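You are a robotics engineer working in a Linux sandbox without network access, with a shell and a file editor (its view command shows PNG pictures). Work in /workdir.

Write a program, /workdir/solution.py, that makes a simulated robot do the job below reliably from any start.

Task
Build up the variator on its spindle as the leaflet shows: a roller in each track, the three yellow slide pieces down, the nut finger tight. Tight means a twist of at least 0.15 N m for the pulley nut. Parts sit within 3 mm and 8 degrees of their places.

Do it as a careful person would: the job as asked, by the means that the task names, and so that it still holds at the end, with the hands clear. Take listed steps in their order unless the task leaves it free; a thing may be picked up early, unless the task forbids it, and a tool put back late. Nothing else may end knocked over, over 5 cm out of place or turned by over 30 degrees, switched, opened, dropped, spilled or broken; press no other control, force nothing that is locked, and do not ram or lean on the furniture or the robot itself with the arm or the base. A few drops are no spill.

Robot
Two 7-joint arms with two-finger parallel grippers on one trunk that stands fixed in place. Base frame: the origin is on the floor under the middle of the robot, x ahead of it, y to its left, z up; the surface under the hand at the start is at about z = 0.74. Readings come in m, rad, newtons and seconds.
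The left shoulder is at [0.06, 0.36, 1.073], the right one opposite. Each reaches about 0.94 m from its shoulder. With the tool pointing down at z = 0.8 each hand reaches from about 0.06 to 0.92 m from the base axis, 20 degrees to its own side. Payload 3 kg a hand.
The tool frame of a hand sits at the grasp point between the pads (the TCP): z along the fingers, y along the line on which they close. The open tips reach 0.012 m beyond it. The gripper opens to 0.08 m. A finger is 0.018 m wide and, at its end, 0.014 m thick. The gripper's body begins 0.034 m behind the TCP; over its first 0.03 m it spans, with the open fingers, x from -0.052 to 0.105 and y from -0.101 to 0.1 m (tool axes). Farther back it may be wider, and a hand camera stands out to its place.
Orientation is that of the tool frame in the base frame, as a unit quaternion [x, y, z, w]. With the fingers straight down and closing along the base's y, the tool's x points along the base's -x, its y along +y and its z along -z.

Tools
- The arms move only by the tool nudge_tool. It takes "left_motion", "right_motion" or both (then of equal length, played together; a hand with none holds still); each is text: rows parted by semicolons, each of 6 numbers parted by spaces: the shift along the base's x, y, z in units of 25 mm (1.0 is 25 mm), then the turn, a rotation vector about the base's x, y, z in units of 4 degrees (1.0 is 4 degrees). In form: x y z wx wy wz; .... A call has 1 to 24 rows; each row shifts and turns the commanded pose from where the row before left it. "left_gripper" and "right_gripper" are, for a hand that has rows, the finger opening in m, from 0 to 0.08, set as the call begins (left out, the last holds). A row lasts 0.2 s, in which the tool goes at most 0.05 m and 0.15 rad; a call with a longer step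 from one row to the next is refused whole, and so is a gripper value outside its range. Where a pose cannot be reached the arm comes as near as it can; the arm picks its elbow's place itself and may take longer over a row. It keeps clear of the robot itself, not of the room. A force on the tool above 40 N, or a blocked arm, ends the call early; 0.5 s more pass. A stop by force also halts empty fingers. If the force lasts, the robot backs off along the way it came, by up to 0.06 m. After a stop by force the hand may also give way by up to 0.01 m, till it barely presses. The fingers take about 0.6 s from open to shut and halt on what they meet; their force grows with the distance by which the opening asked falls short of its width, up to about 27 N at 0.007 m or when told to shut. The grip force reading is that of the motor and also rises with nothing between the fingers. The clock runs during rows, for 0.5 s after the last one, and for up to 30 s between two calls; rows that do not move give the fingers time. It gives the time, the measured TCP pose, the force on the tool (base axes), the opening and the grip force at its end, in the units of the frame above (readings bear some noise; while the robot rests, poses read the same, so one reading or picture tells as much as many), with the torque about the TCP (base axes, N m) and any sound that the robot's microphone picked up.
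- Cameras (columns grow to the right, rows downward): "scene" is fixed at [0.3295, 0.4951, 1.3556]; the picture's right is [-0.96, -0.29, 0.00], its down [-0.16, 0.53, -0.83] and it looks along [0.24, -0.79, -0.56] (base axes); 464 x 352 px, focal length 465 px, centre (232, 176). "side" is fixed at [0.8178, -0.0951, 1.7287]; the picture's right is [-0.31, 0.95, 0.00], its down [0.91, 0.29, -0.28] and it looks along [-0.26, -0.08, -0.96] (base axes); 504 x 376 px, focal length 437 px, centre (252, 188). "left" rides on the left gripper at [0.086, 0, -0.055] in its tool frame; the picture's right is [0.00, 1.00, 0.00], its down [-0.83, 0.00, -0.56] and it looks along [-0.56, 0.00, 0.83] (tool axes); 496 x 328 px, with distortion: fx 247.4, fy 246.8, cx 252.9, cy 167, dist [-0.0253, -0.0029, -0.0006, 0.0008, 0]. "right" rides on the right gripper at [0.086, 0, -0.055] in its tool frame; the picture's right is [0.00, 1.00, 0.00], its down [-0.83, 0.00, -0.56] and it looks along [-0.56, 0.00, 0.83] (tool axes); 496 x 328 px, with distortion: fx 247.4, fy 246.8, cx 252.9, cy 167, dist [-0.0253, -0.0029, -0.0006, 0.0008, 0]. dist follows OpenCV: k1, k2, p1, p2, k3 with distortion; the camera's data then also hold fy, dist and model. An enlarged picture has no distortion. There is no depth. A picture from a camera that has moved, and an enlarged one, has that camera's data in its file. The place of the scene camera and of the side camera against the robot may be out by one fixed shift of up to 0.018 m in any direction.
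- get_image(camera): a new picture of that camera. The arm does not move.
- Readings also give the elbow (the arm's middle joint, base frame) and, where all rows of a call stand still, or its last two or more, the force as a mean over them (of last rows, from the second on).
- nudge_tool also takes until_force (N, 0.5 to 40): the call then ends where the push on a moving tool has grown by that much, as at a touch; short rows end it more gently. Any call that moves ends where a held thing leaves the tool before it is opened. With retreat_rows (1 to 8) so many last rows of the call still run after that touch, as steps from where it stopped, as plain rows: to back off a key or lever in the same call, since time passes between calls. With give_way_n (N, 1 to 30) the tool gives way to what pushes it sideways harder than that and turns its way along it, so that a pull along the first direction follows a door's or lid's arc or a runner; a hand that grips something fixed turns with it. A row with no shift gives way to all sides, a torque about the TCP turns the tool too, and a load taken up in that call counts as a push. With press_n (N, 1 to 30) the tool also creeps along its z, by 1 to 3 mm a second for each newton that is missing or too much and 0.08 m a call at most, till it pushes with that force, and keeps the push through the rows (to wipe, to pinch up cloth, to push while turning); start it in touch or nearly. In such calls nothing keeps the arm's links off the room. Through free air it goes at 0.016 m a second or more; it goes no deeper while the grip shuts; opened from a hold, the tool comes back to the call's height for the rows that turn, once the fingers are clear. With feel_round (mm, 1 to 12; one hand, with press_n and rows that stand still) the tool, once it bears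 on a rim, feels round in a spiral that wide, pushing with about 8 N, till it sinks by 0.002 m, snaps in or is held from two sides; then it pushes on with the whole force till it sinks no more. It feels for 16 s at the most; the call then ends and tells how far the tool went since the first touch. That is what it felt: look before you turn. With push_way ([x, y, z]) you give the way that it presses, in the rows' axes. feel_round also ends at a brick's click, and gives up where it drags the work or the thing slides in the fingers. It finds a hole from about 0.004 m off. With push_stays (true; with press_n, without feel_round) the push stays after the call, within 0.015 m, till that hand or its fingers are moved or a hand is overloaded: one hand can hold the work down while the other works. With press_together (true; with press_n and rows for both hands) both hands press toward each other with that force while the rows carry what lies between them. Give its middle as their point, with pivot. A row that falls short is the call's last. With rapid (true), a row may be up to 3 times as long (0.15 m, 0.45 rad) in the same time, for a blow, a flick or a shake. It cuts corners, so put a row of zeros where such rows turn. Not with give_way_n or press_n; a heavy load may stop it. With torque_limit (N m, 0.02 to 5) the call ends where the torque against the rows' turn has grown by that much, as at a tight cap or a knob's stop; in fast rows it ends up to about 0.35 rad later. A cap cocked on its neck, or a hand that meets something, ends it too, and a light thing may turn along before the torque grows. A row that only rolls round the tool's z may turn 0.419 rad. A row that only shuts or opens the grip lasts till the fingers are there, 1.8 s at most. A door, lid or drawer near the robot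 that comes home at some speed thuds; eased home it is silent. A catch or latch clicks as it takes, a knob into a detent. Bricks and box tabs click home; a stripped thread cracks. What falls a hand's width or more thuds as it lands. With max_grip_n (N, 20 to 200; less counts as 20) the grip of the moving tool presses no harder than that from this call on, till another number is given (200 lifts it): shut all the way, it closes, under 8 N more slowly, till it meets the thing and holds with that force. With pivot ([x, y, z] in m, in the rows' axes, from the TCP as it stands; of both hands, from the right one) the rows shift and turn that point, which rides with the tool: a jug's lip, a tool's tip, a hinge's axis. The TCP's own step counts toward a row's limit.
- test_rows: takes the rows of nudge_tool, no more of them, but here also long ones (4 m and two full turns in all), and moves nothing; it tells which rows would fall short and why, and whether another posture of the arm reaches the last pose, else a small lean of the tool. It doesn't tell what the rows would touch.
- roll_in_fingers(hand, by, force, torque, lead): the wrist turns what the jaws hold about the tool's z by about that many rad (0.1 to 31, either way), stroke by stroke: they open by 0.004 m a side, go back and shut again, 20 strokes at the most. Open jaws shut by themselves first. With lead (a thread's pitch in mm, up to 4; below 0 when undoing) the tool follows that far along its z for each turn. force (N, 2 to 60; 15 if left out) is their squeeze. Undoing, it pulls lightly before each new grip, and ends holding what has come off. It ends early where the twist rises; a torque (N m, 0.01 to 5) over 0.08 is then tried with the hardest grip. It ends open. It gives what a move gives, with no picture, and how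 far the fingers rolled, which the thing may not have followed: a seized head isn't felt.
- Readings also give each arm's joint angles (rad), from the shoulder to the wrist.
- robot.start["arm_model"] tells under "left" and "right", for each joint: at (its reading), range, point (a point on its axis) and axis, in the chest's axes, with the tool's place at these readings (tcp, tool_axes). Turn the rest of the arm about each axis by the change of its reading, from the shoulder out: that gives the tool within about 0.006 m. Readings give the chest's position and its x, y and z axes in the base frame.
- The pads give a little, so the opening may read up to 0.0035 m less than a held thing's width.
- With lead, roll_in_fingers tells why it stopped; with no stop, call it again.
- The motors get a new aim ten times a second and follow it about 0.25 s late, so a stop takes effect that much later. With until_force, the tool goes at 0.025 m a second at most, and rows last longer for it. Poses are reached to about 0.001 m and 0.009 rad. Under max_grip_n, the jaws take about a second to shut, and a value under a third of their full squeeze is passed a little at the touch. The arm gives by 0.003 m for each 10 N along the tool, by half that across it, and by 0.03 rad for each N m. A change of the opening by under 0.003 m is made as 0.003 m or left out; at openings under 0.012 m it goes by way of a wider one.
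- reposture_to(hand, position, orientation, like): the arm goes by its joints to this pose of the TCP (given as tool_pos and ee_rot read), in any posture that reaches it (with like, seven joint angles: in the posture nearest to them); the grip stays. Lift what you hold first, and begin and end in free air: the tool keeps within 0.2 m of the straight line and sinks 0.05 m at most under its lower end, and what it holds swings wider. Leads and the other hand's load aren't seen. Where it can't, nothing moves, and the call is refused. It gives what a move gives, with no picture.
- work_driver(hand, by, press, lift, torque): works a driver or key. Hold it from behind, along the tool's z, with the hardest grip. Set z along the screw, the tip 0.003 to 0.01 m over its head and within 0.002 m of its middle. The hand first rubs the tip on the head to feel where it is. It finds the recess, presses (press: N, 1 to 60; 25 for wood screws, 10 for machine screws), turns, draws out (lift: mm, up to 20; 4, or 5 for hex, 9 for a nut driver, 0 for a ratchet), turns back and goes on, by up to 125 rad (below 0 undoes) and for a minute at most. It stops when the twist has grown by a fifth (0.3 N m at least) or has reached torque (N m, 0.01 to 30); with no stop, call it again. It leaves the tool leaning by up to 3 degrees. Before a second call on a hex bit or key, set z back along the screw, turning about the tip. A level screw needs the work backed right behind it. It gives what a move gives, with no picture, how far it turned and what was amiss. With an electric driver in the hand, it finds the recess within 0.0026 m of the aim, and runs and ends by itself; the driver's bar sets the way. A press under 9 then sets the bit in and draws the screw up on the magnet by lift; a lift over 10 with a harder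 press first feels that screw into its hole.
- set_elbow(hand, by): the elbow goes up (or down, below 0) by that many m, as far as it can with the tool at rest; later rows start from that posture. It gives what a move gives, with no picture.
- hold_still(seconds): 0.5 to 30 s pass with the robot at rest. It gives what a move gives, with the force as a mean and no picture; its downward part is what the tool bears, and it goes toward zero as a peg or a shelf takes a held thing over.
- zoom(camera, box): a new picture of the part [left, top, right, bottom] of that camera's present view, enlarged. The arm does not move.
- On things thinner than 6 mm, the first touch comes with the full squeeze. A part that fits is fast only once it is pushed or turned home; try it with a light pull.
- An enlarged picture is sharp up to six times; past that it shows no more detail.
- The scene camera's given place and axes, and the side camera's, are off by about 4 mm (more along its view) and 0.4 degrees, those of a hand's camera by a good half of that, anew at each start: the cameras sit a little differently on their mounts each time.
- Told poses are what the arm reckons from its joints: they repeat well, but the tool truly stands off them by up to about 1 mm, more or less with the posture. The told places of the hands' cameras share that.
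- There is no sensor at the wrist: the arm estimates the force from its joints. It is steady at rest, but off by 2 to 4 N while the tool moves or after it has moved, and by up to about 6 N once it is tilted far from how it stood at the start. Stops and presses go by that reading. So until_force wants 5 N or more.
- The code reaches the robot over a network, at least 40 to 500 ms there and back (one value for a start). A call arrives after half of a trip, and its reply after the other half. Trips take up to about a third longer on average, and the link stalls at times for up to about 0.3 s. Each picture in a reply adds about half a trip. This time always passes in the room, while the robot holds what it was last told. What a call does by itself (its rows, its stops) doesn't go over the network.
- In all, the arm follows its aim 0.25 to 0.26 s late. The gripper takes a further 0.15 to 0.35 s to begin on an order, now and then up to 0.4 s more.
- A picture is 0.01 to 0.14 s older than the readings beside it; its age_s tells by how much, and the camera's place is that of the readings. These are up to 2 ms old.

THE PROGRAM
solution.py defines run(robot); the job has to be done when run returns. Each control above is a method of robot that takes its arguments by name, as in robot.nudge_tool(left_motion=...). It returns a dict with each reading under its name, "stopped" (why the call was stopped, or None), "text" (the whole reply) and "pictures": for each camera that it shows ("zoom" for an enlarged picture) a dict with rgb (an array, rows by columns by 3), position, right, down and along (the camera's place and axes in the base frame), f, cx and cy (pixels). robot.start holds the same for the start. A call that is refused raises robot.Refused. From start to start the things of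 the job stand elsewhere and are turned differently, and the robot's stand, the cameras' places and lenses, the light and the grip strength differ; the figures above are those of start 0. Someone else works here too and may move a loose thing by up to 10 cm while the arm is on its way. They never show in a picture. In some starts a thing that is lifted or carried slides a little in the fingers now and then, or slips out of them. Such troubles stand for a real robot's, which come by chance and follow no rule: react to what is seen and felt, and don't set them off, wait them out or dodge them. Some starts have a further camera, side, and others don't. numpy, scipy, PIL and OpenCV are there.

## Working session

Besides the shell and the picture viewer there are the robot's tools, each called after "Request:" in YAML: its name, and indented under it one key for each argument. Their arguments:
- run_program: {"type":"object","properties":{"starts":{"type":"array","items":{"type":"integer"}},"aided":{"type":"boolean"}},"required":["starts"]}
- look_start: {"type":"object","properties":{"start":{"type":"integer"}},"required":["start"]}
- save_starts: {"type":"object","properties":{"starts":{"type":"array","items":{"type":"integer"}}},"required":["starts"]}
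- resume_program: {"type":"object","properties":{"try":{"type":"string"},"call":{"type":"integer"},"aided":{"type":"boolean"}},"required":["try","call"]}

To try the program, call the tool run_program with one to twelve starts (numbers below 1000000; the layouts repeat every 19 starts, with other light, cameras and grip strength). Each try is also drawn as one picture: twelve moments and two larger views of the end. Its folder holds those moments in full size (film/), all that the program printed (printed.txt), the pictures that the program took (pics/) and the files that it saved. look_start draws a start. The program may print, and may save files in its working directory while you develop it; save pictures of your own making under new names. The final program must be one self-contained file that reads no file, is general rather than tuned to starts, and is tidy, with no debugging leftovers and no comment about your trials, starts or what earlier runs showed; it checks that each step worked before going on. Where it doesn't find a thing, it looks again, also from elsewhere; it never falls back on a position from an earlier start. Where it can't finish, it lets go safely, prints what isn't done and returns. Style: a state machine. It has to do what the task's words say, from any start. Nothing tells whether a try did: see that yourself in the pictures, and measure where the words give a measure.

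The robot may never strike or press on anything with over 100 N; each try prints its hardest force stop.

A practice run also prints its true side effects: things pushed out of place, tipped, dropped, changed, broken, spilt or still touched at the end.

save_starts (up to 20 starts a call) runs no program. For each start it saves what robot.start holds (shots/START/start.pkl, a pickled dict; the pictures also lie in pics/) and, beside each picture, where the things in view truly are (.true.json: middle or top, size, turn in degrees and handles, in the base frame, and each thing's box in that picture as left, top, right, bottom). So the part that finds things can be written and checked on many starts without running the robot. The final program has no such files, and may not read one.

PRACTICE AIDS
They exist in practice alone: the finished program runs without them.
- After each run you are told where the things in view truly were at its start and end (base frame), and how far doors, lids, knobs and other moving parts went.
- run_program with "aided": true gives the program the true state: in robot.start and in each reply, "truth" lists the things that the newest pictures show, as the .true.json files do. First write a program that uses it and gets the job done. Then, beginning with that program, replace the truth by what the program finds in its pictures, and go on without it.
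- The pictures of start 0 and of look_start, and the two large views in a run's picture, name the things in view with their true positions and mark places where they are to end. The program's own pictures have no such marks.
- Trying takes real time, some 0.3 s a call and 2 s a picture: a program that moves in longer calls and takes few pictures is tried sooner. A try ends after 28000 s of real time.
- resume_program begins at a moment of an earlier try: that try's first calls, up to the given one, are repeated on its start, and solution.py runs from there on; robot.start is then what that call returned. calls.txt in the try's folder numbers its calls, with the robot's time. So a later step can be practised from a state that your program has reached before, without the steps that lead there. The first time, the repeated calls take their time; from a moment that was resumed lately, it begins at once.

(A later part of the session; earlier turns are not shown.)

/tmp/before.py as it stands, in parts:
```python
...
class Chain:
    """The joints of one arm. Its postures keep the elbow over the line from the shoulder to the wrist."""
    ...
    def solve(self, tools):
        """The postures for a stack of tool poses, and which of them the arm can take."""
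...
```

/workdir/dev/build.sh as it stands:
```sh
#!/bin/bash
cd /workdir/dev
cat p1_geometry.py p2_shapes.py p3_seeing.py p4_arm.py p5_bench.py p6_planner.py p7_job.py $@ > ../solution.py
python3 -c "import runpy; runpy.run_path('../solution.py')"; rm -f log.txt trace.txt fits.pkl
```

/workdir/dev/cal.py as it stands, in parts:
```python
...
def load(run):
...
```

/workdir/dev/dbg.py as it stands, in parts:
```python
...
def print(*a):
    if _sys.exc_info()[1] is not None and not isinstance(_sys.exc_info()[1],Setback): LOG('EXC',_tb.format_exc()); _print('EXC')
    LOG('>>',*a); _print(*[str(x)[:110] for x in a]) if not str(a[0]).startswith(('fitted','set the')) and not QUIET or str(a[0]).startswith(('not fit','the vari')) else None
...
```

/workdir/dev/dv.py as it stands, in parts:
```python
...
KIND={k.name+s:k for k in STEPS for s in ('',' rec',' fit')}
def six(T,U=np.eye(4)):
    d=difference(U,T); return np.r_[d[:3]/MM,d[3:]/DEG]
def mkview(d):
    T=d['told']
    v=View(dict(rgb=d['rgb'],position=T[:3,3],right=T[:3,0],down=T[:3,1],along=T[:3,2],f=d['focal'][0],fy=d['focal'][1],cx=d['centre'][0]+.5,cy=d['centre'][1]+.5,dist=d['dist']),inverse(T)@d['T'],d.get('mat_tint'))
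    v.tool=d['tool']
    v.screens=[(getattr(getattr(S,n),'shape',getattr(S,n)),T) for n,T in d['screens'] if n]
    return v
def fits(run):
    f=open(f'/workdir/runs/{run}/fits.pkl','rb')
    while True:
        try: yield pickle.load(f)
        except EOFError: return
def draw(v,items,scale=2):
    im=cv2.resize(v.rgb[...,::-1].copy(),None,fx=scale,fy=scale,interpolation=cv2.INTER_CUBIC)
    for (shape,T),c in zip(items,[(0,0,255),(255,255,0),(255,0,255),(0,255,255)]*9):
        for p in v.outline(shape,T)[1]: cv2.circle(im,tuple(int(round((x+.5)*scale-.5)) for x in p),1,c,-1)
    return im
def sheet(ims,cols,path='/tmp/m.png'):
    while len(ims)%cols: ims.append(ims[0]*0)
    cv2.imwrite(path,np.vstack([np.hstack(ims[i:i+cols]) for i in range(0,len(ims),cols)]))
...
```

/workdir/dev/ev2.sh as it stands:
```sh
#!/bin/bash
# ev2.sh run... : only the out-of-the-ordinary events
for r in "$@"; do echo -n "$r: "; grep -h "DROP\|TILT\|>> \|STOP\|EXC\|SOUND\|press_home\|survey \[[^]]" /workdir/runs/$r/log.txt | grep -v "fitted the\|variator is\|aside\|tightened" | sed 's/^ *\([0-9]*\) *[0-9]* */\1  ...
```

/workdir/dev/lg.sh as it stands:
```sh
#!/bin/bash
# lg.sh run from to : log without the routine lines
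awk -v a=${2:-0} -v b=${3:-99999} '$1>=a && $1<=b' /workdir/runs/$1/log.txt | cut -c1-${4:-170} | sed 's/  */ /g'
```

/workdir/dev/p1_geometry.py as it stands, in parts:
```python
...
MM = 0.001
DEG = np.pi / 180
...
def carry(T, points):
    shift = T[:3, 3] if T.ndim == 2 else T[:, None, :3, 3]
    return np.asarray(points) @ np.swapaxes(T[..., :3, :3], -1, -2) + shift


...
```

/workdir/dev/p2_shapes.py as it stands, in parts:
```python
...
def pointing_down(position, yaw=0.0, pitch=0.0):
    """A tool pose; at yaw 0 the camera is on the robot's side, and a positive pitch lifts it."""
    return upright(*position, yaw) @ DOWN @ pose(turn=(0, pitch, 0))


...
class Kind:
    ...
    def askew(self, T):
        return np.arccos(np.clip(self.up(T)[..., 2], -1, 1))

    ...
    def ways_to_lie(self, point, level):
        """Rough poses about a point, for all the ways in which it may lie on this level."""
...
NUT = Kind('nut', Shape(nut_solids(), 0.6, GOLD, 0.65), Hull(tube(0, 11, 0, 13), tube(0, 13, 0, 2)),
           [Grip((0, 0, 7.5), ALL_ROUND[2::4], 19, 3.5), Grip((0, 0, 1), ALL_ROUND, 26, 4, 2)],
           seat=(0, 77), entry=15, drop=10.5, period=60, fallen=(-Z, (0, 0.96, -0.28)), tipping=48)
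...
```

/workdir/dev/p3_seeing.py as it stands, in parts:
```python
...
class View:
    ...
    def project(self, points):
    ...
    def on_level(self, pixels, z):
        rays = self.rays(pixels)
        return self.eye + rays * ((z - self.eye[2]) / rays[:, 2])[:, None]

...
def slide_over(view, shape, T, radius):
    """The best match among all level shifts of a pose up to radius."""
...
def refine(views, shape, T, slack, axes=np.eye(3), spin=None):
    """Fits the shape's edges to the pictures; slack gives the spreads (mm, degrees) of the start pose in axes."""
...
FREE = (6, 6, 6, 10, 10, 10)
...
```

```bash
cd /workdir/dev; ./ev2.sh 043_start57 043_start58 043_start61; echo; ./lg.sh 043_start57 700 900 260; echo; n=$(grep STOP ../runs/043_start58/log.txt | awk '{print $1}' | head -1); ./lg.sh 043_start58 $((n-20)) $((n+50)) 330;  awk -v a=$((n-12)) -v b=$((n+6)) '$1>=a && $1<=b' ../runs/043_start58/trace.txt | cut -c1-230 | sed 's/  */ /g'
```

```text
043_start57: 418 survey ['roller']|582 lift: part left fingers|830 nut cannot be taken|832 not fitted: nut| aside=5 rolls=0 turns=0
043_start58: 586 STOP nudge_tool stopped in row 1 (right hand): force on tool passed its limit at 40 N (the readi|586 take: stopped in row 1 (right hand): force on tool passed its limit at 40 N (the readings are fr| aside=5 rolls=3 turns=1
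043_start61:  aside=5 rolls=3 turns=1

 708 158 in hand True 0.8 [-0.3 -0.1 -0.4 0.1 0.5 -0. ]
 710 158 taken 15.4
 715 158 in hand True 0.73 [-0.1 0.2 -0.3 0.1 1.1 0.3]
 715 159 sheave 0.73 [-0.6 0. 61.7] [np.float64(-0.2)]
 725 159 let go at [ 0. -0.2 -2.3 -0.1 -0.2 -0.1]
 725 159 sits slide piece True 0.88 [-0.5 0. 1.2 0.4 0. ]
 725 159 >> fitted the slide piece
 725 159 choose approach ('slide piece', 4, 'direct', [561.0, -83.0, 761.0], 'yaw', -42, 'lean', 0)
 730 161 looks slide piece 0.81 True
 730 161 approach take [560.9 -83. 740.2 0. 0. 138.1] True ('slide piece', 0, 'direct', [561.0, -83.0, 761.0], 'yaw', -42, 'lean', 0)
 739 161 in hand True 0.83 [-0.4 0. -0.4 0.3 -0.6 0.3]
 741 161 taken 15.4
 754 162 in hand True 0.77 [-0.2 0.1 -0.4 0.6 1.4 0.3]
 754 162 sheave 0.77 [-0.7 -0.2 61.7] [np.float64(-0.2)]
 764 162 let go at [-0.1 -0.2 -2.6 0.1 -0.1 -0.1]
 764 163 sits slide piece True 0.86 [-0.5 0.1 0.6 1.4 -0.4]
 764 163 >> fitted the slide piece
 764 163 choose approach ('washer', 69, 'fetch', [769.0, -163.0, 757.0], 'yaw', -170, 'lean', 21)
 768 164 looks washer 0.9 False
 776 164 approach take [ 770. -163.5 747.5 -10.3 21.5 -6.4] False ('washer', 69, 'fetch', [772.0, -162.0, 758.0], 'yaw', 8, 'lean', 12)
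 784 164 in hand True 0.67 [-0.3 0.2 -0.4 0.6 -0.1 -0.1]
 786 164 taken 26.4
 788 165 in hand True 0.74 [-0.9 0.6 -0. -0.1 0.2 0. ]
 797 165 creep True [ 0.5 -0.3 2.8 -0.1 -0.1 -0.2] [0. 2.3 2. ]
 800 165 let go at [-1. 0.3 2.8 4.1 7.1 -0. ]
 800 165 >> set the washer aside
 800 165 choose approach ('washer', 0, 'direct', [703.0, -325.0, 753.0], 'yaw', -30, 'lean', 0)
 801 166 looks washer 0.7 True
 801 166 approach take [ 702.2 -324.6 740.2 -0. -0. 0. ] True ('washer', 0, 'direct', [702.0, -325.0, 753.0], 'yaw', -19, 'lean', 0)
 809 166 in hand True 0.76 [-0.6 0.2 -0.8 0. -0.9 -0. ]
 811 166 taken 26.6
 818 167 in hand True 0.67 [-0.6 0.2 -0.8 -0.1 0.8 0. ]
 830 167 let go at [-0.6 -0.3 -3.3 -0.2 0. 0. ]
 830 167 sits washer True 0.74 [-0.7 0.7 1.1 0.2 -0.1]
 830 167 >> fitted the washer
 830 167 >> the nut cannot be taken
 830 167 choose give_up 
 832 167 >> not fitted: nut

 566 110 in hand True 0.69 [-0.7 0.1 -0.6 -0.2 -1.1 -0.6]
 566 110 sheave 0.69 [-0.1 0. 61.2] [np.float64(-0.1)]
 575 110 let go at [-0.2 -0.2 -2.8 0.1 0. 0.2]
 575 111 sits slide piece True 0.86 [-1.2 -0.3 0.3 3. 0.6]
 575 111 >> fitted the slide piece
 575 111 choose approach ('washer', 16, 'direct', [766.0, -156.0, 753.0], 'yaw', -96, 'lean', 0)
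 578 112 looks washer 0.62 True
 578 112 approach take [ 764.9 -156.6 740.1 -0. 0. 0. ] True ('washer', 16, 'direct', [765.0, -157.0, 753.0], 'yaw', -97, 'lean', 0)
 584 112 in hand True 0.72 [-0.4 0.6 -0.5 0.2 0. -0. ]
 586 112 STOP nudge_tool stopped in row 1 (right hand): the force on the tool passed its limit at 40 N (the readings are from after the stop); the commanded pose is now the measured one [ 764.5 -156.6 752.4 -134.7 -119.4 -0. ] 1, the hardest at 40 N
 586 112 >> take: stopped in row 1 (right hand): the force on the tool passed its limit at 40 N (the readings are from after the stop); the commanded pose is now the measured one
 593 114 looks slide piece 0.09 True
 593 115 looks nut 0.09 True
 593 116 looks boss 0.26 False
 593 116 looks washer 0.21 True
 593 118 looks boss 0.28 True
 593 118 looks washer 0.67 True
 601 120 looks slide piece 0.39 True
 601 121 looks nut 0.68 True
 601 121 survey [] [('washe', 765, -156, 742, 0, 0, 0.57), ('nut', 855, -323, 747, 48, 0, 0.68)]
 601 121 choose approach ('washer', 28, 'direct', [765.0, -156.0, 753.0], 'yaw', 85, 'lean', 0)
 607 122 looks washer 0.71 True
 607 122 approach approach [ 764.5 -155.1 740.1 -0. 0. 0. ] True ('washer', 34, 'direct', [765.0, -155.0, 753.0], 'yaw', -173, 'lean', 0)
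 611 123 looks washer 0.65 True
 611 123 approach take [ 763.8 -156.6 740.1 -0. 0. 0.8] True ('washer', 28, 'direct', [764.0, -157.0, 753.0], 'yaw', -173, 'lean', 0)
 618 123 creep True [ 0.4 0.7 2.4 0. -0.1 0.2] [-0.9 -1.7 1.3]
 618 123 in hand True 0.78 [-0.2 -0.5 -0.3 0.1 -0.9 -0. ]
 620 123 taken 26.7
 630 124 in hand True 0.61 [-0.3 0. -0.4 -0.2 0.5 0. ]
 575.2 r nudge tool [ 705.8 -274.3 876.3] yaw -59 aim-tool [ 0.2 0.2 -0.2 -0.1 -0. -0.2] F [-1.7 -1.7 0.1] gap 23.6 q [0.14, 0.56, -0.01, 1.8, 0.03, 0.8, 1.14] [] 
 577.8 r repos tool [ 766.2 -155.6 815.1] yaw -96 aim-tool [-0.2 -0.2 -0.2 0. 0.2 0.2] F [ 0. -1.3 0.9] gap 23.6 q [0.29, 0.9, -0.02, 1.36, 0.02, 0.87, 1.95] [] 
 579.1 r nudge tool [ 764.6 -156.4 815.5] yaw -97 aim-tool [ 0.3 -0.2 -0.6 -0.1 0.2 -0.2] F [ 0. -1.1 0.8] gap 23.6 q [0.3, 0.89, -0.02, 1.38, 0.02, 0.87, 1.96] [] 
 580.1 r nudge tool [ 764.7 -156.3 815.5] yaw -97 aim-tool [ 0.2 -0.3 -0.6 -0.1 0.2 -0.2] F [ 0. -1.1 1. ] gap 37.5 q [0.3, 0.89, -0.02, 1.38, 0.02, 0.87, 1.96] ['right_gripper'] 
 584.4 r nudge tool [ 765.3 -156.7 752.3] yaw -97 aim-tool [-0.4 0.1 -2.4 -0.1 0.1 -0.2] F [-1.2 -1.4 4.7] gap 37.8 q [0.3, 1.02, -0.02, 1.32, 0.03, 0.8, 1.96] ['until_force'] 
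 585.8 r nudge tool [ 764.5 -156.6 752.4] yaw -97 aim-tool [0. 0. 0. 0. 0. 0.] F [-1.1 -0.6 0.5] gap 27.0 q [0.3, 1.02, -0.02, 1.32, 0.03, 0.8, 1.96] ['right_gripper'] stopped in row 1 (right hand): the force on the tool passed 
 586.5 r nudge tool [ 764.5 -156.8 752.4] yaw -97 aim-tool [0. 0.2 0. 0. 0. 0.1] F [-1.4 -0.7 0.6] gap 38.1 q [0.3, 1.02, -0.02, 1.32, 0.03, 0.8, 1.96] ['right_gripper'] 
 588.5 r nudge tool [ 764.8 -156.8 782.3] yaw -97 aim-tool [-0.3 0.2 0.1 0. 0. 0.1] F [-0.8 -0.1 0.3] gap 38.1 q [0.3, 0.96, -0.03, 1.35, 0.03, 0.83, 1.96] [] 
 589.5 r nudge tool [ 764.9 -156.9 797.5] yaw -97 aim-tool [-0.4 0.3 -0.1 0. 0.2 0.1] F [-0.5 -0.9 0.6] gap 38.1 q [0.3, 0.93, -0.03, 1.36, 0.03, 0.85, 1.96] [] 
```

```bash
cd /workdir/dev; grep -n "nut\|survey\|>> " ../runs/043_start57/log.txt | grep -v "fitted the" | sed 's/  */ /g' | cut -c1-520; grep -n "58[0-9]\.[0-9] s" ../runs/043_start58/calls.txt; cat dv.py rs.py
```

```text
10: 38 20 looks nut 0.75 True
12: 38 21 looks nut 0.26 True
14: 38 22 looks nut 0.26 True
16: 38 24 looks nut 0.27 False
32: 68 29 survey [] [('ramp ', 511, -416, 754, 42, 6, 0.65), ('slidi', 694, -343, 760, 24, 0, 0.61), ('rolle', 712, -144, 749, 98, 0, 0.7), ('rolle', 488, 23, 749, 48, 0, 0.53), ('rolle', 509, -63, 749, 91, 0, 0.59), ('nut', 549, -223, 747, 61, 0, 0.75), ('slide', 540, 40, 748, 37, 0, 0.68), ('slide', 561, -83, 748, 139, 0, 0.7), ('slide', 446, -186, 748, -133, 0, 0.74), ('boss', 536, -164, 755, 0, 0, 0.78), ('rolle', 833, 16, 749, 113, 0, 0.63), ('rolle', 757, -15, 749, 35, 0, 0.62), ('rolle', 762, -122, 749, 32, 
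42: 107 31 choose approach ('nut', 46, 'fetch', [549.0, -223.0, 757.0], 'yaw', 1, 'lean', 0)
43: 113 32 looks nut 0.62 True
44: 113 33 approach take [ 549.5 -223.1 740.2 0. -0. 60.8] True ('nut', 45, 'fetch', [549.0, -223.0, 757.0], 'yaw', 1, 'lean', 0)
49: 135 33 >> set the nut aside
112: 352 70 >> set_aside: the part left the fingers
116: 357 82 looks nut 0.78 False
118: 357 84 looks nut 0.25 True
120: 357 86 looks nut 0.26 True
122: 357 88 looks nut 0.23 True
139: 418 99 survey ['roller'] [('ramp ', 511, -416, 754, 42, 6, 0.66), ('nut', 492, -245, 735, -59, 176, 0.43), ('slide', 540, 39, 748, 37, 0, 0.67), ('slide', 561, -83, 748, 138, 0, 0.69), ('slide', 446, -186, 748, -133, 0, 0.73), ('rolle', 833, 16, 749, 114, 0, 0.6), ('rolle', 795, -331, 747, 30, 90, 0.35), ('washe', 772, -163, 746, -2, 23, 0.75)]
147: 456 104 >> set the roller aside
167: 520 111 >> set the roller aside
193: 582 121 >> lift: the part left the fingers
197: 586 132 looks nut 0.77 False
199: 586 135 looks nut 0.28 True
201: 586 136 looks nut 0.35 False
203: 586 139 looks nut 0.27 False
216: 617 147 survey [] [('ramp ', 511, -416, 754, 42, 6, 0.66), ('nut', 492, -246, 735, -121, 176, 0.43), ('slide', 540, 39, 748, 37, 0, 0.67), ('slide', 561, -83, 748, 138, 0, 0.69), ('slide', 446, -187, 748, -133, 0, 0.72), ('washe', 773, -163, 746, -2, 23, 0.75)]
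264: 800 165 >> set the washer aside
274: 830 167 >> the nut cannot be taken
276: 832 167 >> not fitted: nut
387:387 580.1 s nudge_tool
388:388 584.4 s nudge_tool
389:389 584.5 s zoom
390:390 585.8 s nudge_tool
391:391 586.5 s nudge_tool
392:392 588.5 s nudge_tool
393:393 589.5 s nudge_tool
"""offline helpers"""
import sys,pickle,glob,os,types,numpy as np,cv2,json
src=''.join(open(f).read() for f in sorted(glob.glob('/workdir/dev/'+os.environ.get('OLD','')+'p[1-7]_*.py')))
S=types.ModuleType('S'); sys.modules['S']=S
exec(compile(src,'S','exec'),S.__dict__)
globals().update({k:v for k,v in S.__dict__.items() if not k.startswith('__')})
np.set_printoptions(precision=1,suppress=True,linewidth=200)
KIND={k.name+s:k for k in STEPS for s in ('',' rec',' fit')}
def six(T,U=np.eye(4)):
    d=difference(U,T); return np.r_[d[:3]/MM,d[3:]/DEG]
def mkview(d):
    T=d['told']
    v=View(dict(rgb=d['rgb'],position=T[:3,3],right=T[:3,0],down=T[:3,1],along=T[:3,2],f=d['focal'][0],fy=d['focal'][1],cx=d['centre'][0]+.5,cy=d['centre'][1]+.5,dist=d['dist']),inverse(T)@d['T'],d.get('mat_tint'))
    v.tool=d['tool']
    v.screens=[(getattr(getattr(S,n),'shape',getattr(S,n)),T) for n,T in d['screens'] if n]
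    return v
def fits(run):
    f=open(f'/workdir/runs/{run}/fits.pkl','rb')
    while True:
        try: yield pickle.load(f)
        except EOFError: return
def draw(v,items,scale=2):
    im=cv2.resize(v.rgb[...,::-1].copy(),None,fx=scale,fy=scale,interpolation=cv2.INTER_CUBIC)
    for (shape,T),c in zip(items,[(0,0,255),(255,255,0),(255,0,255),(0,255,255)]*9):
        for p in v.outline(shape,T)[1]: cv2.circle(im,tuple(int(round((x+.5)*scale-.5)) for x in p),1,c,-1)
    return im
def sheet(ims,cols,path='/tmp/m.png'):
    while len(ims)%cols: ims.append(ims[0]*0)
    cv2.imwrite(path,np.vstack([np.hstack(ims[i:i+cols]) for i in range(0,len(ims),cols)]))
def job(run,name='first.pkl'):
    d=pickle.load(open(f'/workdir/runs/{run}/{name}','rb'))
    robot=types.SimpleNamespace(start=d['start'])
    j=Job(robot); j.arm.reading=d['reading']; j.arm.aim=j.arm.tool; j.arm.mount=d['mount']; j.arm.mount_error=d['mount_error']; j.arm.mat_tint=d['mat_tint']
    b=j.bench=Bench(d['fixture']); b.parts=[Part(KIND[n],*r) for n,*r in d['parts']]; b.boards=[Board(*x) for x in d['boards']]
    b.wall,b.top,b.litter,b.free=d['wall'],d['top'],d['litter'].astype(float),d['free'].astype(float)
    j.planner=Planner(j.arm,b); return j
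def g_(g): return None if not g else (g.part.kind.name,round(float(g.cost)),'direct' if g.direct else 'fetch',(g.tool[:3,3]*1000).round().tolist(),'yaw',round(yaw_of(g.tool@DOWN)/DEG),'lean',round(tilt_of(g.tool@DOWN)/DEG))
NAMES={'pulley boss':BOSS,'sliding sheave':SHEAVE,'roller weight':ROLLER,'ramp plate':PLATE,'slide piece':SLIDE,'pulley washer':WASHER,'pulley nut':NUT}
def truth(k):
    things=[]
    for f in glob.glob(f'/workdir/shots/{k}/pics/*.true.json'):
        for t in json.load(open(f))['things']:
            if not any(t['name']==o['name'] and np.allclose(t['centre'],o['centre'],atol=.002) for o in things): things.append(t)
    return things
def mock(k):
    start=pickle.load(open(f'/workdir/shots/{k}/start.pkl','rb'))
    j=Job(types.SimpleNamespace(start=start)); th=truth(k)
    sp=sorted([t['centre'] for t in th if t['name']=='steel plate']); y0=sp[0][1]-.302
    xy=np.array([t['centre'][:2] for t in th if t['name'] in NAMES])
    x0=max([sp[0][0]+d for d in (.143,.018,-.107)],key=lambda x:np.abs(xy-(x,y0)).max(1).min()-0.1*abs(xy[:,0].mean()-x))
    b=j.bench=Bench(upright(x0,y0,.74)); b.wall=y0-.35
    b.boards=[Board(upright(x0+.238,y0+.47,.74),.15),Board(upright(max(x0+.18,xy[xy[:,1]<y0+.17,0].max()+.03),y0-.05,.74),.216)]
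    for t in th:
        if t['name']=='leaflet' and t['centre'][1]<y0+.25:
            yaw=(t['yaw']+90)*DEG; b.boards.append(Board(upright(t['centre'][0]-.0913*np.cos(yaw),t['centre'][1]-.0913*np.sin(yaw),.74,yaw),.216))
        if t['name'] in NAMES:
            kind=NAMES[t['name']]; T=upright(0,0,0,(t['yaw']+(30 if kind in (SHEAVE,PLATE,NUT) else 0))*DEG)
            b.parts.append(Part(kind,kind.standing(pose(np.array(t['centre'])-carry(T,kind.shape.middle))@T,b.table)))
    cells=b.places(np.mgrid[0:660,0:840].T)
    b.top=(cells[...,0]>x0-.23)&(cells[...,1]>b.wall)&(cells[...,1]<y0+.24)&(cells[...,0]<x0+.17)
    b.free=distance_to(~b.top)
    j.planner=Planner(j.arm,b); return j
"""rs.py RUN PKL experiment.py : builds a solution that restores the job's state of an earlier try"""
import sys,pickle,zlib,base64,subprocess
run,name,exp=sys.argv[1:4]
d=pickle.load(open(f'/workdir/runs/{run}/{name}','rb'))
st=dict(d['start']); st['pictures']={k:v for k,v in st['pictures'].items() if k in('left','right')}; d['start']=st
blob=base64.b64encode(zlib.compress(pickle.dumps(d))).decode()
open('/tmp/rs_mid.py','w').write(f'''
import base64,zlib,types
_D=_pk.loads(zlib.decompress(base64.b64decode("{blob}")))
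def restore(robot):
    d=_D; KIND={{k.name:k for k in STEPS}}
    j=Job(types.SimpleNamespace(start=d['start'])); a=j.arm; a.robot=j.other_arm.robot=robot
    a.reading=robot.hold_still(seconds=0.5); a.aim=a.tool; a.mount=d['mount']; a.mount_error=d['mount_error']; a.mat_tint=d['mat_tint']; j.calibrated=True
    b=j.bench=Bench(d['fixture']); b.parts=[Part(KIND[n],*r) for n,*r in d['parts']]; b.boards=[Board(*x) for x in d['boards']]
    b.wall,b.top,b.litter,b.free=d['wall'],d['top'],d['litter'].astype(float),d['free'].astype(float)
    j.planner=Planner(a,b); return j
def go(j,state,until=()):
    while state and state.__name__ not in until:
        try: state=state()
        except Setback as s:
            print(f'{{state.__name__}}: {{s}}'); j.setbacks+=1; state=j.recover if j.setbacks<MOST_SETBACKS else j.give_up
''')
subprocess.run(['./build.sh','dbg.py','/tmp/rs_mid.py',exp])
```

```bash
cd /workdir/dev; cat > /tmp/a1.py <<'EOF'
from dv import *
ims=[]
for t,name,T,score,ok,d in fits('043_start57'):
    if name=='nut rec' and score>0.6:
        v=mkview(d); print(t,score,six(T),v.eye*1000)
        ims.append(draw(v,[(NUT.shape,T)],1))
        if t>300:
            table=0.7402
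            point=carry(T,NUT.shape.middle); 
            point=v.on_level(v.project(point),table+0.013*0.65)[0]
            W=NUT.ways_to_lie(point,table)
            r=sorted(((slide_over(v,NUT.shape,U,10*MM+NUT.shape.radius/5),k) for k,U in enumerate(W)),key=lambda x:-x[0].score)
            for f,k in r[:10]:
                g=refine([v],NUT.shape,f.pose,FREE)
                print('   ',k,round(f.score,2),round(NUT.askew(f.pose)/DEG),'->',round(g.score,2),(carry(g.pose,NUT.shape.middle)*1000).round(1),round(NUT.askew(g.pose)/DEG))
sheet(ims,2)
EOF
PYTHONPATH=.:$PYTHONPATH python3 /tmp/a1.py
```

```text
37.8 0.7505947028261111 [ 548.9 -223.5  740.2   -0.    -0.    61. ] [ 486.1 -226.  1107.4]
112.8 0.6230235334767036 [ 549.5 -223.1  740.2    0.    -0.    60.8] [ 465.1 -225.7  876.2]
356.8 0.7849863835765173 [ 491.8 -245.1  741.5   67.9  163.1   -2.9] [ 486.3 -226.  1107.7]
    16 0.56 180 -> 0.75 [ 492.  -245.5  734.9] 177
    7 0.56 180 -> 0.75 [ 492.  -245.5  734.9] 177
    9 0.56 180 -> 0.75 [ 492.  -245.5  734.9] 177
    12 0.56 180 -> 0.75 [ 492.  -245.5  734.9] 177
    14 0.56 180 -> 0.75 [ 492.  -245.5  734.9] 177
    15 0.56 180 -> 0.75 [ 492.  -245.5  734.9] 177
    22 0.56 180 -> 0.75 [ 492.  -245.5  734.9] 177
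    23 0.56 180 -> 0.75 [ 492.  -245.5  734.9] 177
    8 0.56 180 -> 0.75 [ 492.  -245.5  734.9] 177
    10 0.56 180 -> 0.75 [ 492.  -245.5  734.9] 177
586.4 0.773216794153139 [ 492.  -245.5  741.5  108.6  141.2   -4.9] [ 486.1 -225.9 1107.6]
    24 0.54 180 -> 0.79 [ 491.8 -246.   735.1] 176
    25 0.54 180 -> 0.79 [ 491.8 -246.   735.1] 176
    26 0.54 180 -> 0.79 [ 491.8 -246.   735.1] 176
    12 0.54 180 -> 0.79 [ 491.8 -246.   735.1] 176
    13 0.54 180 -> 0.79 [ 491.8 -246.   735.1] 176
    15 0.54 180 -> 0.79 [ 491.8 -246.   735.1] 176
    27 0.54 180 -> 0.79 [ 491.8 -246.   735.1] 176
    28 0.54 180 -> 0.79 [ 491.8 -246.   735.1] 176
    10 0.54 180 -> 0.79 [ 491.8 -246.   735.1] 176
    14 0.54 180 -> 0.79 [ 491.8 -246.   735.1] 176
```

View /tmp/m.png

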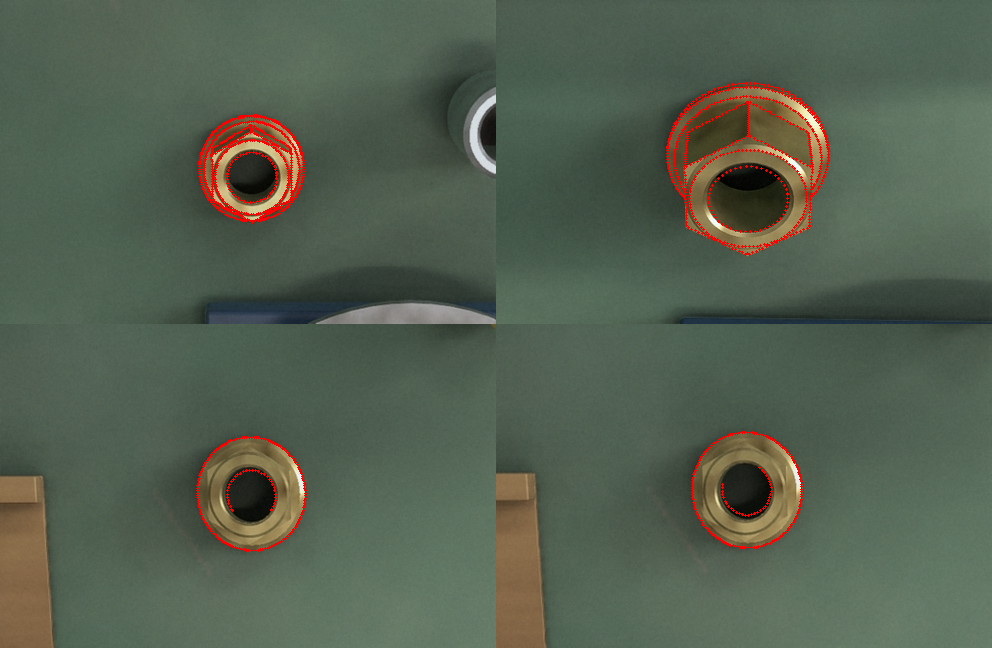

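```bash
cd /workdir/runs/042_start57; grep -n zoom calls.txt | sed -n '/ 4[6-9][0-9]\.[0-9] s/p' | head -12; python3 - <<'EOF'
import json,glob,cv2,numpy as np
fs=sorted(glob.glob('pics/*.json'))
out=[]
for f in fs[-34:]:
    d=json.load(open(f)); print(f[5:],np.round(d['position'],3),np.round(d['along'],2),round(d['f']))
EOF
```

```text
281:281 462.4 s zoom
282:282 462.9 s zoom
285:285 470.1 s zoom
287:287 476.2 s zoom
291:291 485.3 s zoom
295:295 493.3 s zoom
296:296 493.8 s zoom
297:297 494.2 s zoom
298:298 494.6 s zoom
299:299 495.0 s zoom
300:300 495.4 s zoom
301:301 496.0 s zoom
297_zoom.json [ 0.638 -0.416  0.798] [ 0.57  0.64 -0.51] 1028
304_zoom.json [ 0.619 -0.364  0.88 ] [ 0.56  0.   -0.83] 1193
309_zoom.json [ 0.617 -0.362  0.818] [ 0.56 -0.   -0.83] 1042
314_zoom.json [ 0.632 -0.124  0.894] [-0.01 -0.56 -0.83] 1042
315_zoom.json [ 0.632 -0.124  0.894] [-0.01 -0.56 -0.83] 325
324_zoom.json [ 0.631 -0.177  0.926] [-0.   -0.25 -0.97] 1229
325_zoom.json [ 0.631 -0.177  0.926] [-0.   -0.25 -0.97] 333
328_zoom.json [0.696 0.027 0.827] [ 0.86 -0.06 -0.51] 1109
330_zoom.json [0.818 0.017 0.902] [ 0.1  -0.01 -0.99] 1124
334_zoom.json [0.872 0.014 0.848] [-0.07  0.01 -1.  ] 920
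339_zoom.json [ 0.484 -0.224  1.105] [ 0.33 -0.   -0.94] 574
340_zoom.json [ 0.484 -0.224  1.105] [ 0.33 -0.   -0.94] 598
341_zoom.json [ 0.484 -0.224  1.105] [ 0.33 -0.   -0.94] 578
342_zoom.json [ 0.484 -0.224  1.105] [ 0.33 -0.   -0.94] 589
343_zoom.json [ 0.484 -0.224  1.105] [ 0.33 -0.   -0.94] 606
344_zoom.json [ 0.484 -0.224  1.105] [ 0.33 -0.   -0.94] 593
345_zoom.json [ 0.484 -0.224  1.105] [ 0.33 -0.   -0.94] 730
346_zoom.json [ 0.484 -0.224  1.105] [ 0.33 -0.   -0.94] 1477
347_zoom.json [ 0.484 -0.224  1.105] [ 0.33 -0.   -0.94] 1401
348_zoom.json [ 0.484 -0.224  1.105] [ 0.33 -0.   -0.94] 1458
349_zoom.json [ 0.484 -0.224  1.105] [ 0.33 -0.   -0.94] 1423
350_zoom.json [ 0.484 -0.224  1.105] [ 0.33 -0.   -0.94] 1370
351_zoom.json [ 0.484 -0.224  1.105] [ 0.33 -0.   -0.94] 1415
353_zoom.json [ 0.484 -0.224  1.105] [ 0.33 -0.   -0.94] 1434
355_zoom.json [ 0.547 -0.224  1.085] [ 0.56  0.   -0.83] 574
356_zoom.json [ 0.547 -0.224  1.085] [ 0.56  0.   -0.83] 598
357_zoom.json [ 0.547 -0.224  1.085] [ 0.56  0.   -0.83] 578
358_zoom.json [ 0.547 -0.224  1.085] [ 0.56  0.   -0.83] 589
359_zoom.json [ 0.547 -0.224  1.085] [ 0.56  0.   -0.83] 606
360_zoom.json [ 0.547 -0.224  1.085] [ 0.56  0.   -0.83] 593
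361_zoom.json [ 0.547 -0.224  1.085] [ 0.56  0.   -0.83] 1419
362_zoom.json [ 0.547 -0.224  1.085] [ 0.56  0.   -0.83] 1372
363_zoom.json [ 0.547 -0.224  1.085] [ 0.56  0.   -0.83] 1452
365_zoom.json [ 0.527 -0.184  0.995] [ 0.56  0.   -0.83] 494
```

```bash
cd /workdir/runs/042_start57; python3 - <<'EOF'
import cv2,numpy as np
ims=[cv2.imread(f'pics/{n}_zoom.png') for n in (328,330,334,363)]
ims=[cv2.resize(i,(496,328)) for i in ims]
cv2.imwrite('/tmp/m.png',np.vstack([np.hstack(ims[:2]),np.hstack(ims[2:])]))
EOF
grep -n "32[5-9]\|33[0-9]" calls.txt | head -3; sed -n 283,294p calls.txt; head -3 calls.txt
```

```text
189:189 327.0 s nudge_tool
190:190 327.2 s zoom
191:191 329.9 s reposture_to
283 467.8 s reposture_to
284 469.8 s nudge_tool
285 470.1 s zoom
286 475.9 s reposture_to
287 476.2 s zoom
288 479.3 s reposture_to
289 480.7 s nudge_tool
290 485.1 s nudge_tool
291 485.3 s zoom
292 487.6 s nudge_tool
293 488.9 s nudge_tool
294 493.1 s reposture_to
1 2.7 s nudge_tool
2 4.0 s reposture_to
3 4.3 s get_image
```

View /tmp/m.png

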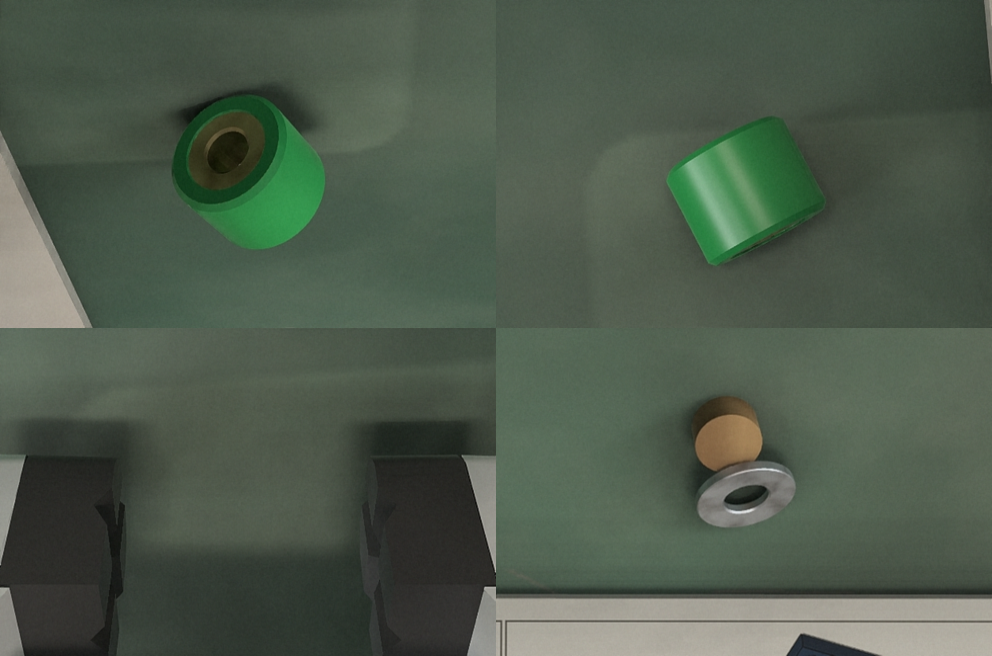

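```bash
cd /workdir/dev; cat > /tmp/a2.py <<'EOF'
from dv import *
rows=[]
for r in sorted(glob.glob('/workdir/runs/0[34]*/fits.pkl')):
    run=r.split('/')[-2]
    try:
        for t,name,T,score,ok,d in fits(run):
            if name.endswith('rec') and score>0.4:
                k=KIND[name]; low=carry(T,k.shape.corners)[:,2].min(); dist=np.linalg.norm(d['T'][:3,3]-T[:3,3])
                rows.append(((0.7402-low)/dist*100,run,round(t),k.name,round(score,2),round(k.askew(T)/DEG),round(dist*1000)))
    except Exception as e: print(run,e)
rows.sort(reverse=True); print(len(rows))
for r in rows[:24]: print(round(r[0],1),*r[1:])
EOF
PYTHONPATH=.:$PYTHONPATH python3 /tmp/a2.py; cat > /tmp/a3.py <<'EOF'
from dv import *
d=pickle.load(open('/workdir/runs/043_start57/first.pkl','rb'))
for side in ('right','left'):
    c=Chain(d['start'],side); print(side,c.shoulder*1000,np.round(c.low,2).tolist(),np.round(c.high,2).tolist())
    for p in ((0.893,0.06),(0.832,0.016)):
        b=np.arctan2(p[1]-c.shoulder[1],p[0]-c.shoulder[0])
        print(p,[ (pitch) for pitch in range(-70,71,5) if c.solve(pointing_down((*p,0.757),b+np.pi,pitch*DEG)[None])[1][0]])
EOF
PYTHONPATH=.:$PYTHONPATH python3 /tmp/a3.py
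```

```text
2509
7.1 041_start50 137 nut 0.72 177 171
7.0 035_start7 70 washer 0.44 31 389
6.9 041_start48 44 washer 0.53 32 393
6.3 039_start10 34 washer 0.49 33 389
5.3 032_start18 32 washer 0.47 32 387
4.6 040_start37 40 washer 0.44 34 385
4.3 039_start1 282 nut 0.52 108 424
3.9 043_start57 38 washer 0.48 41 382
3.8 040_start35 32 washer 0.41 30 373
3.7 039_start1 510 nut 0.45 111 419
3.7 040_start19 32 washer 0.44 43 382
3.5 041_start51 623 washer 0.71 66 440
3.4 035_start0 36 washer 0.47 41 379
3.4 043_start57 357 nut 0.78 176 367
3.3 043_start57 586 nut 0.77 176 367
3.3 041_start50 35 nut 0.63 173 392
3.1 041_start38 45 washer 0.45 42 379
2.7 040_start22 249 roller 0.74 0 161
2.7 040_start22 544 roller 0.73 0 161
2.7 040_start22 394 roller 0.76 0 161
2.7 040_start22 186 roller 0.76 0 162
2.7 040_start22 148 roller 0.74 0 162
2.7 040_start22 719 roller 0.75 0 163
2.7 040_start22 658 roller 0.74 0 163
right [  59.9 -360.  1073.1] [-2.78, -1.65, -2.78, 0.5, -2.78, -0.5, -3.57] [2.78, 1.65, 2.78, 2.96, 2.78, 3.04, 2.0]
(0.893, 0.06) []
(0.832, 0.016) [25, 30, 35, 40, 45, 50, 55, 60, 65]
left [  59.7  360.  1073.1] [-2.78, -1.65, -2.78, 0.5, -2.78, -0.5, -3.57] [2.78, 1.65, 2.78, 2.96, 2.78, 3.04, 2.0]
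(0.893, 0.06) [40, 45, 50]
(0.832, 0.016) [20, 25, 30]
```

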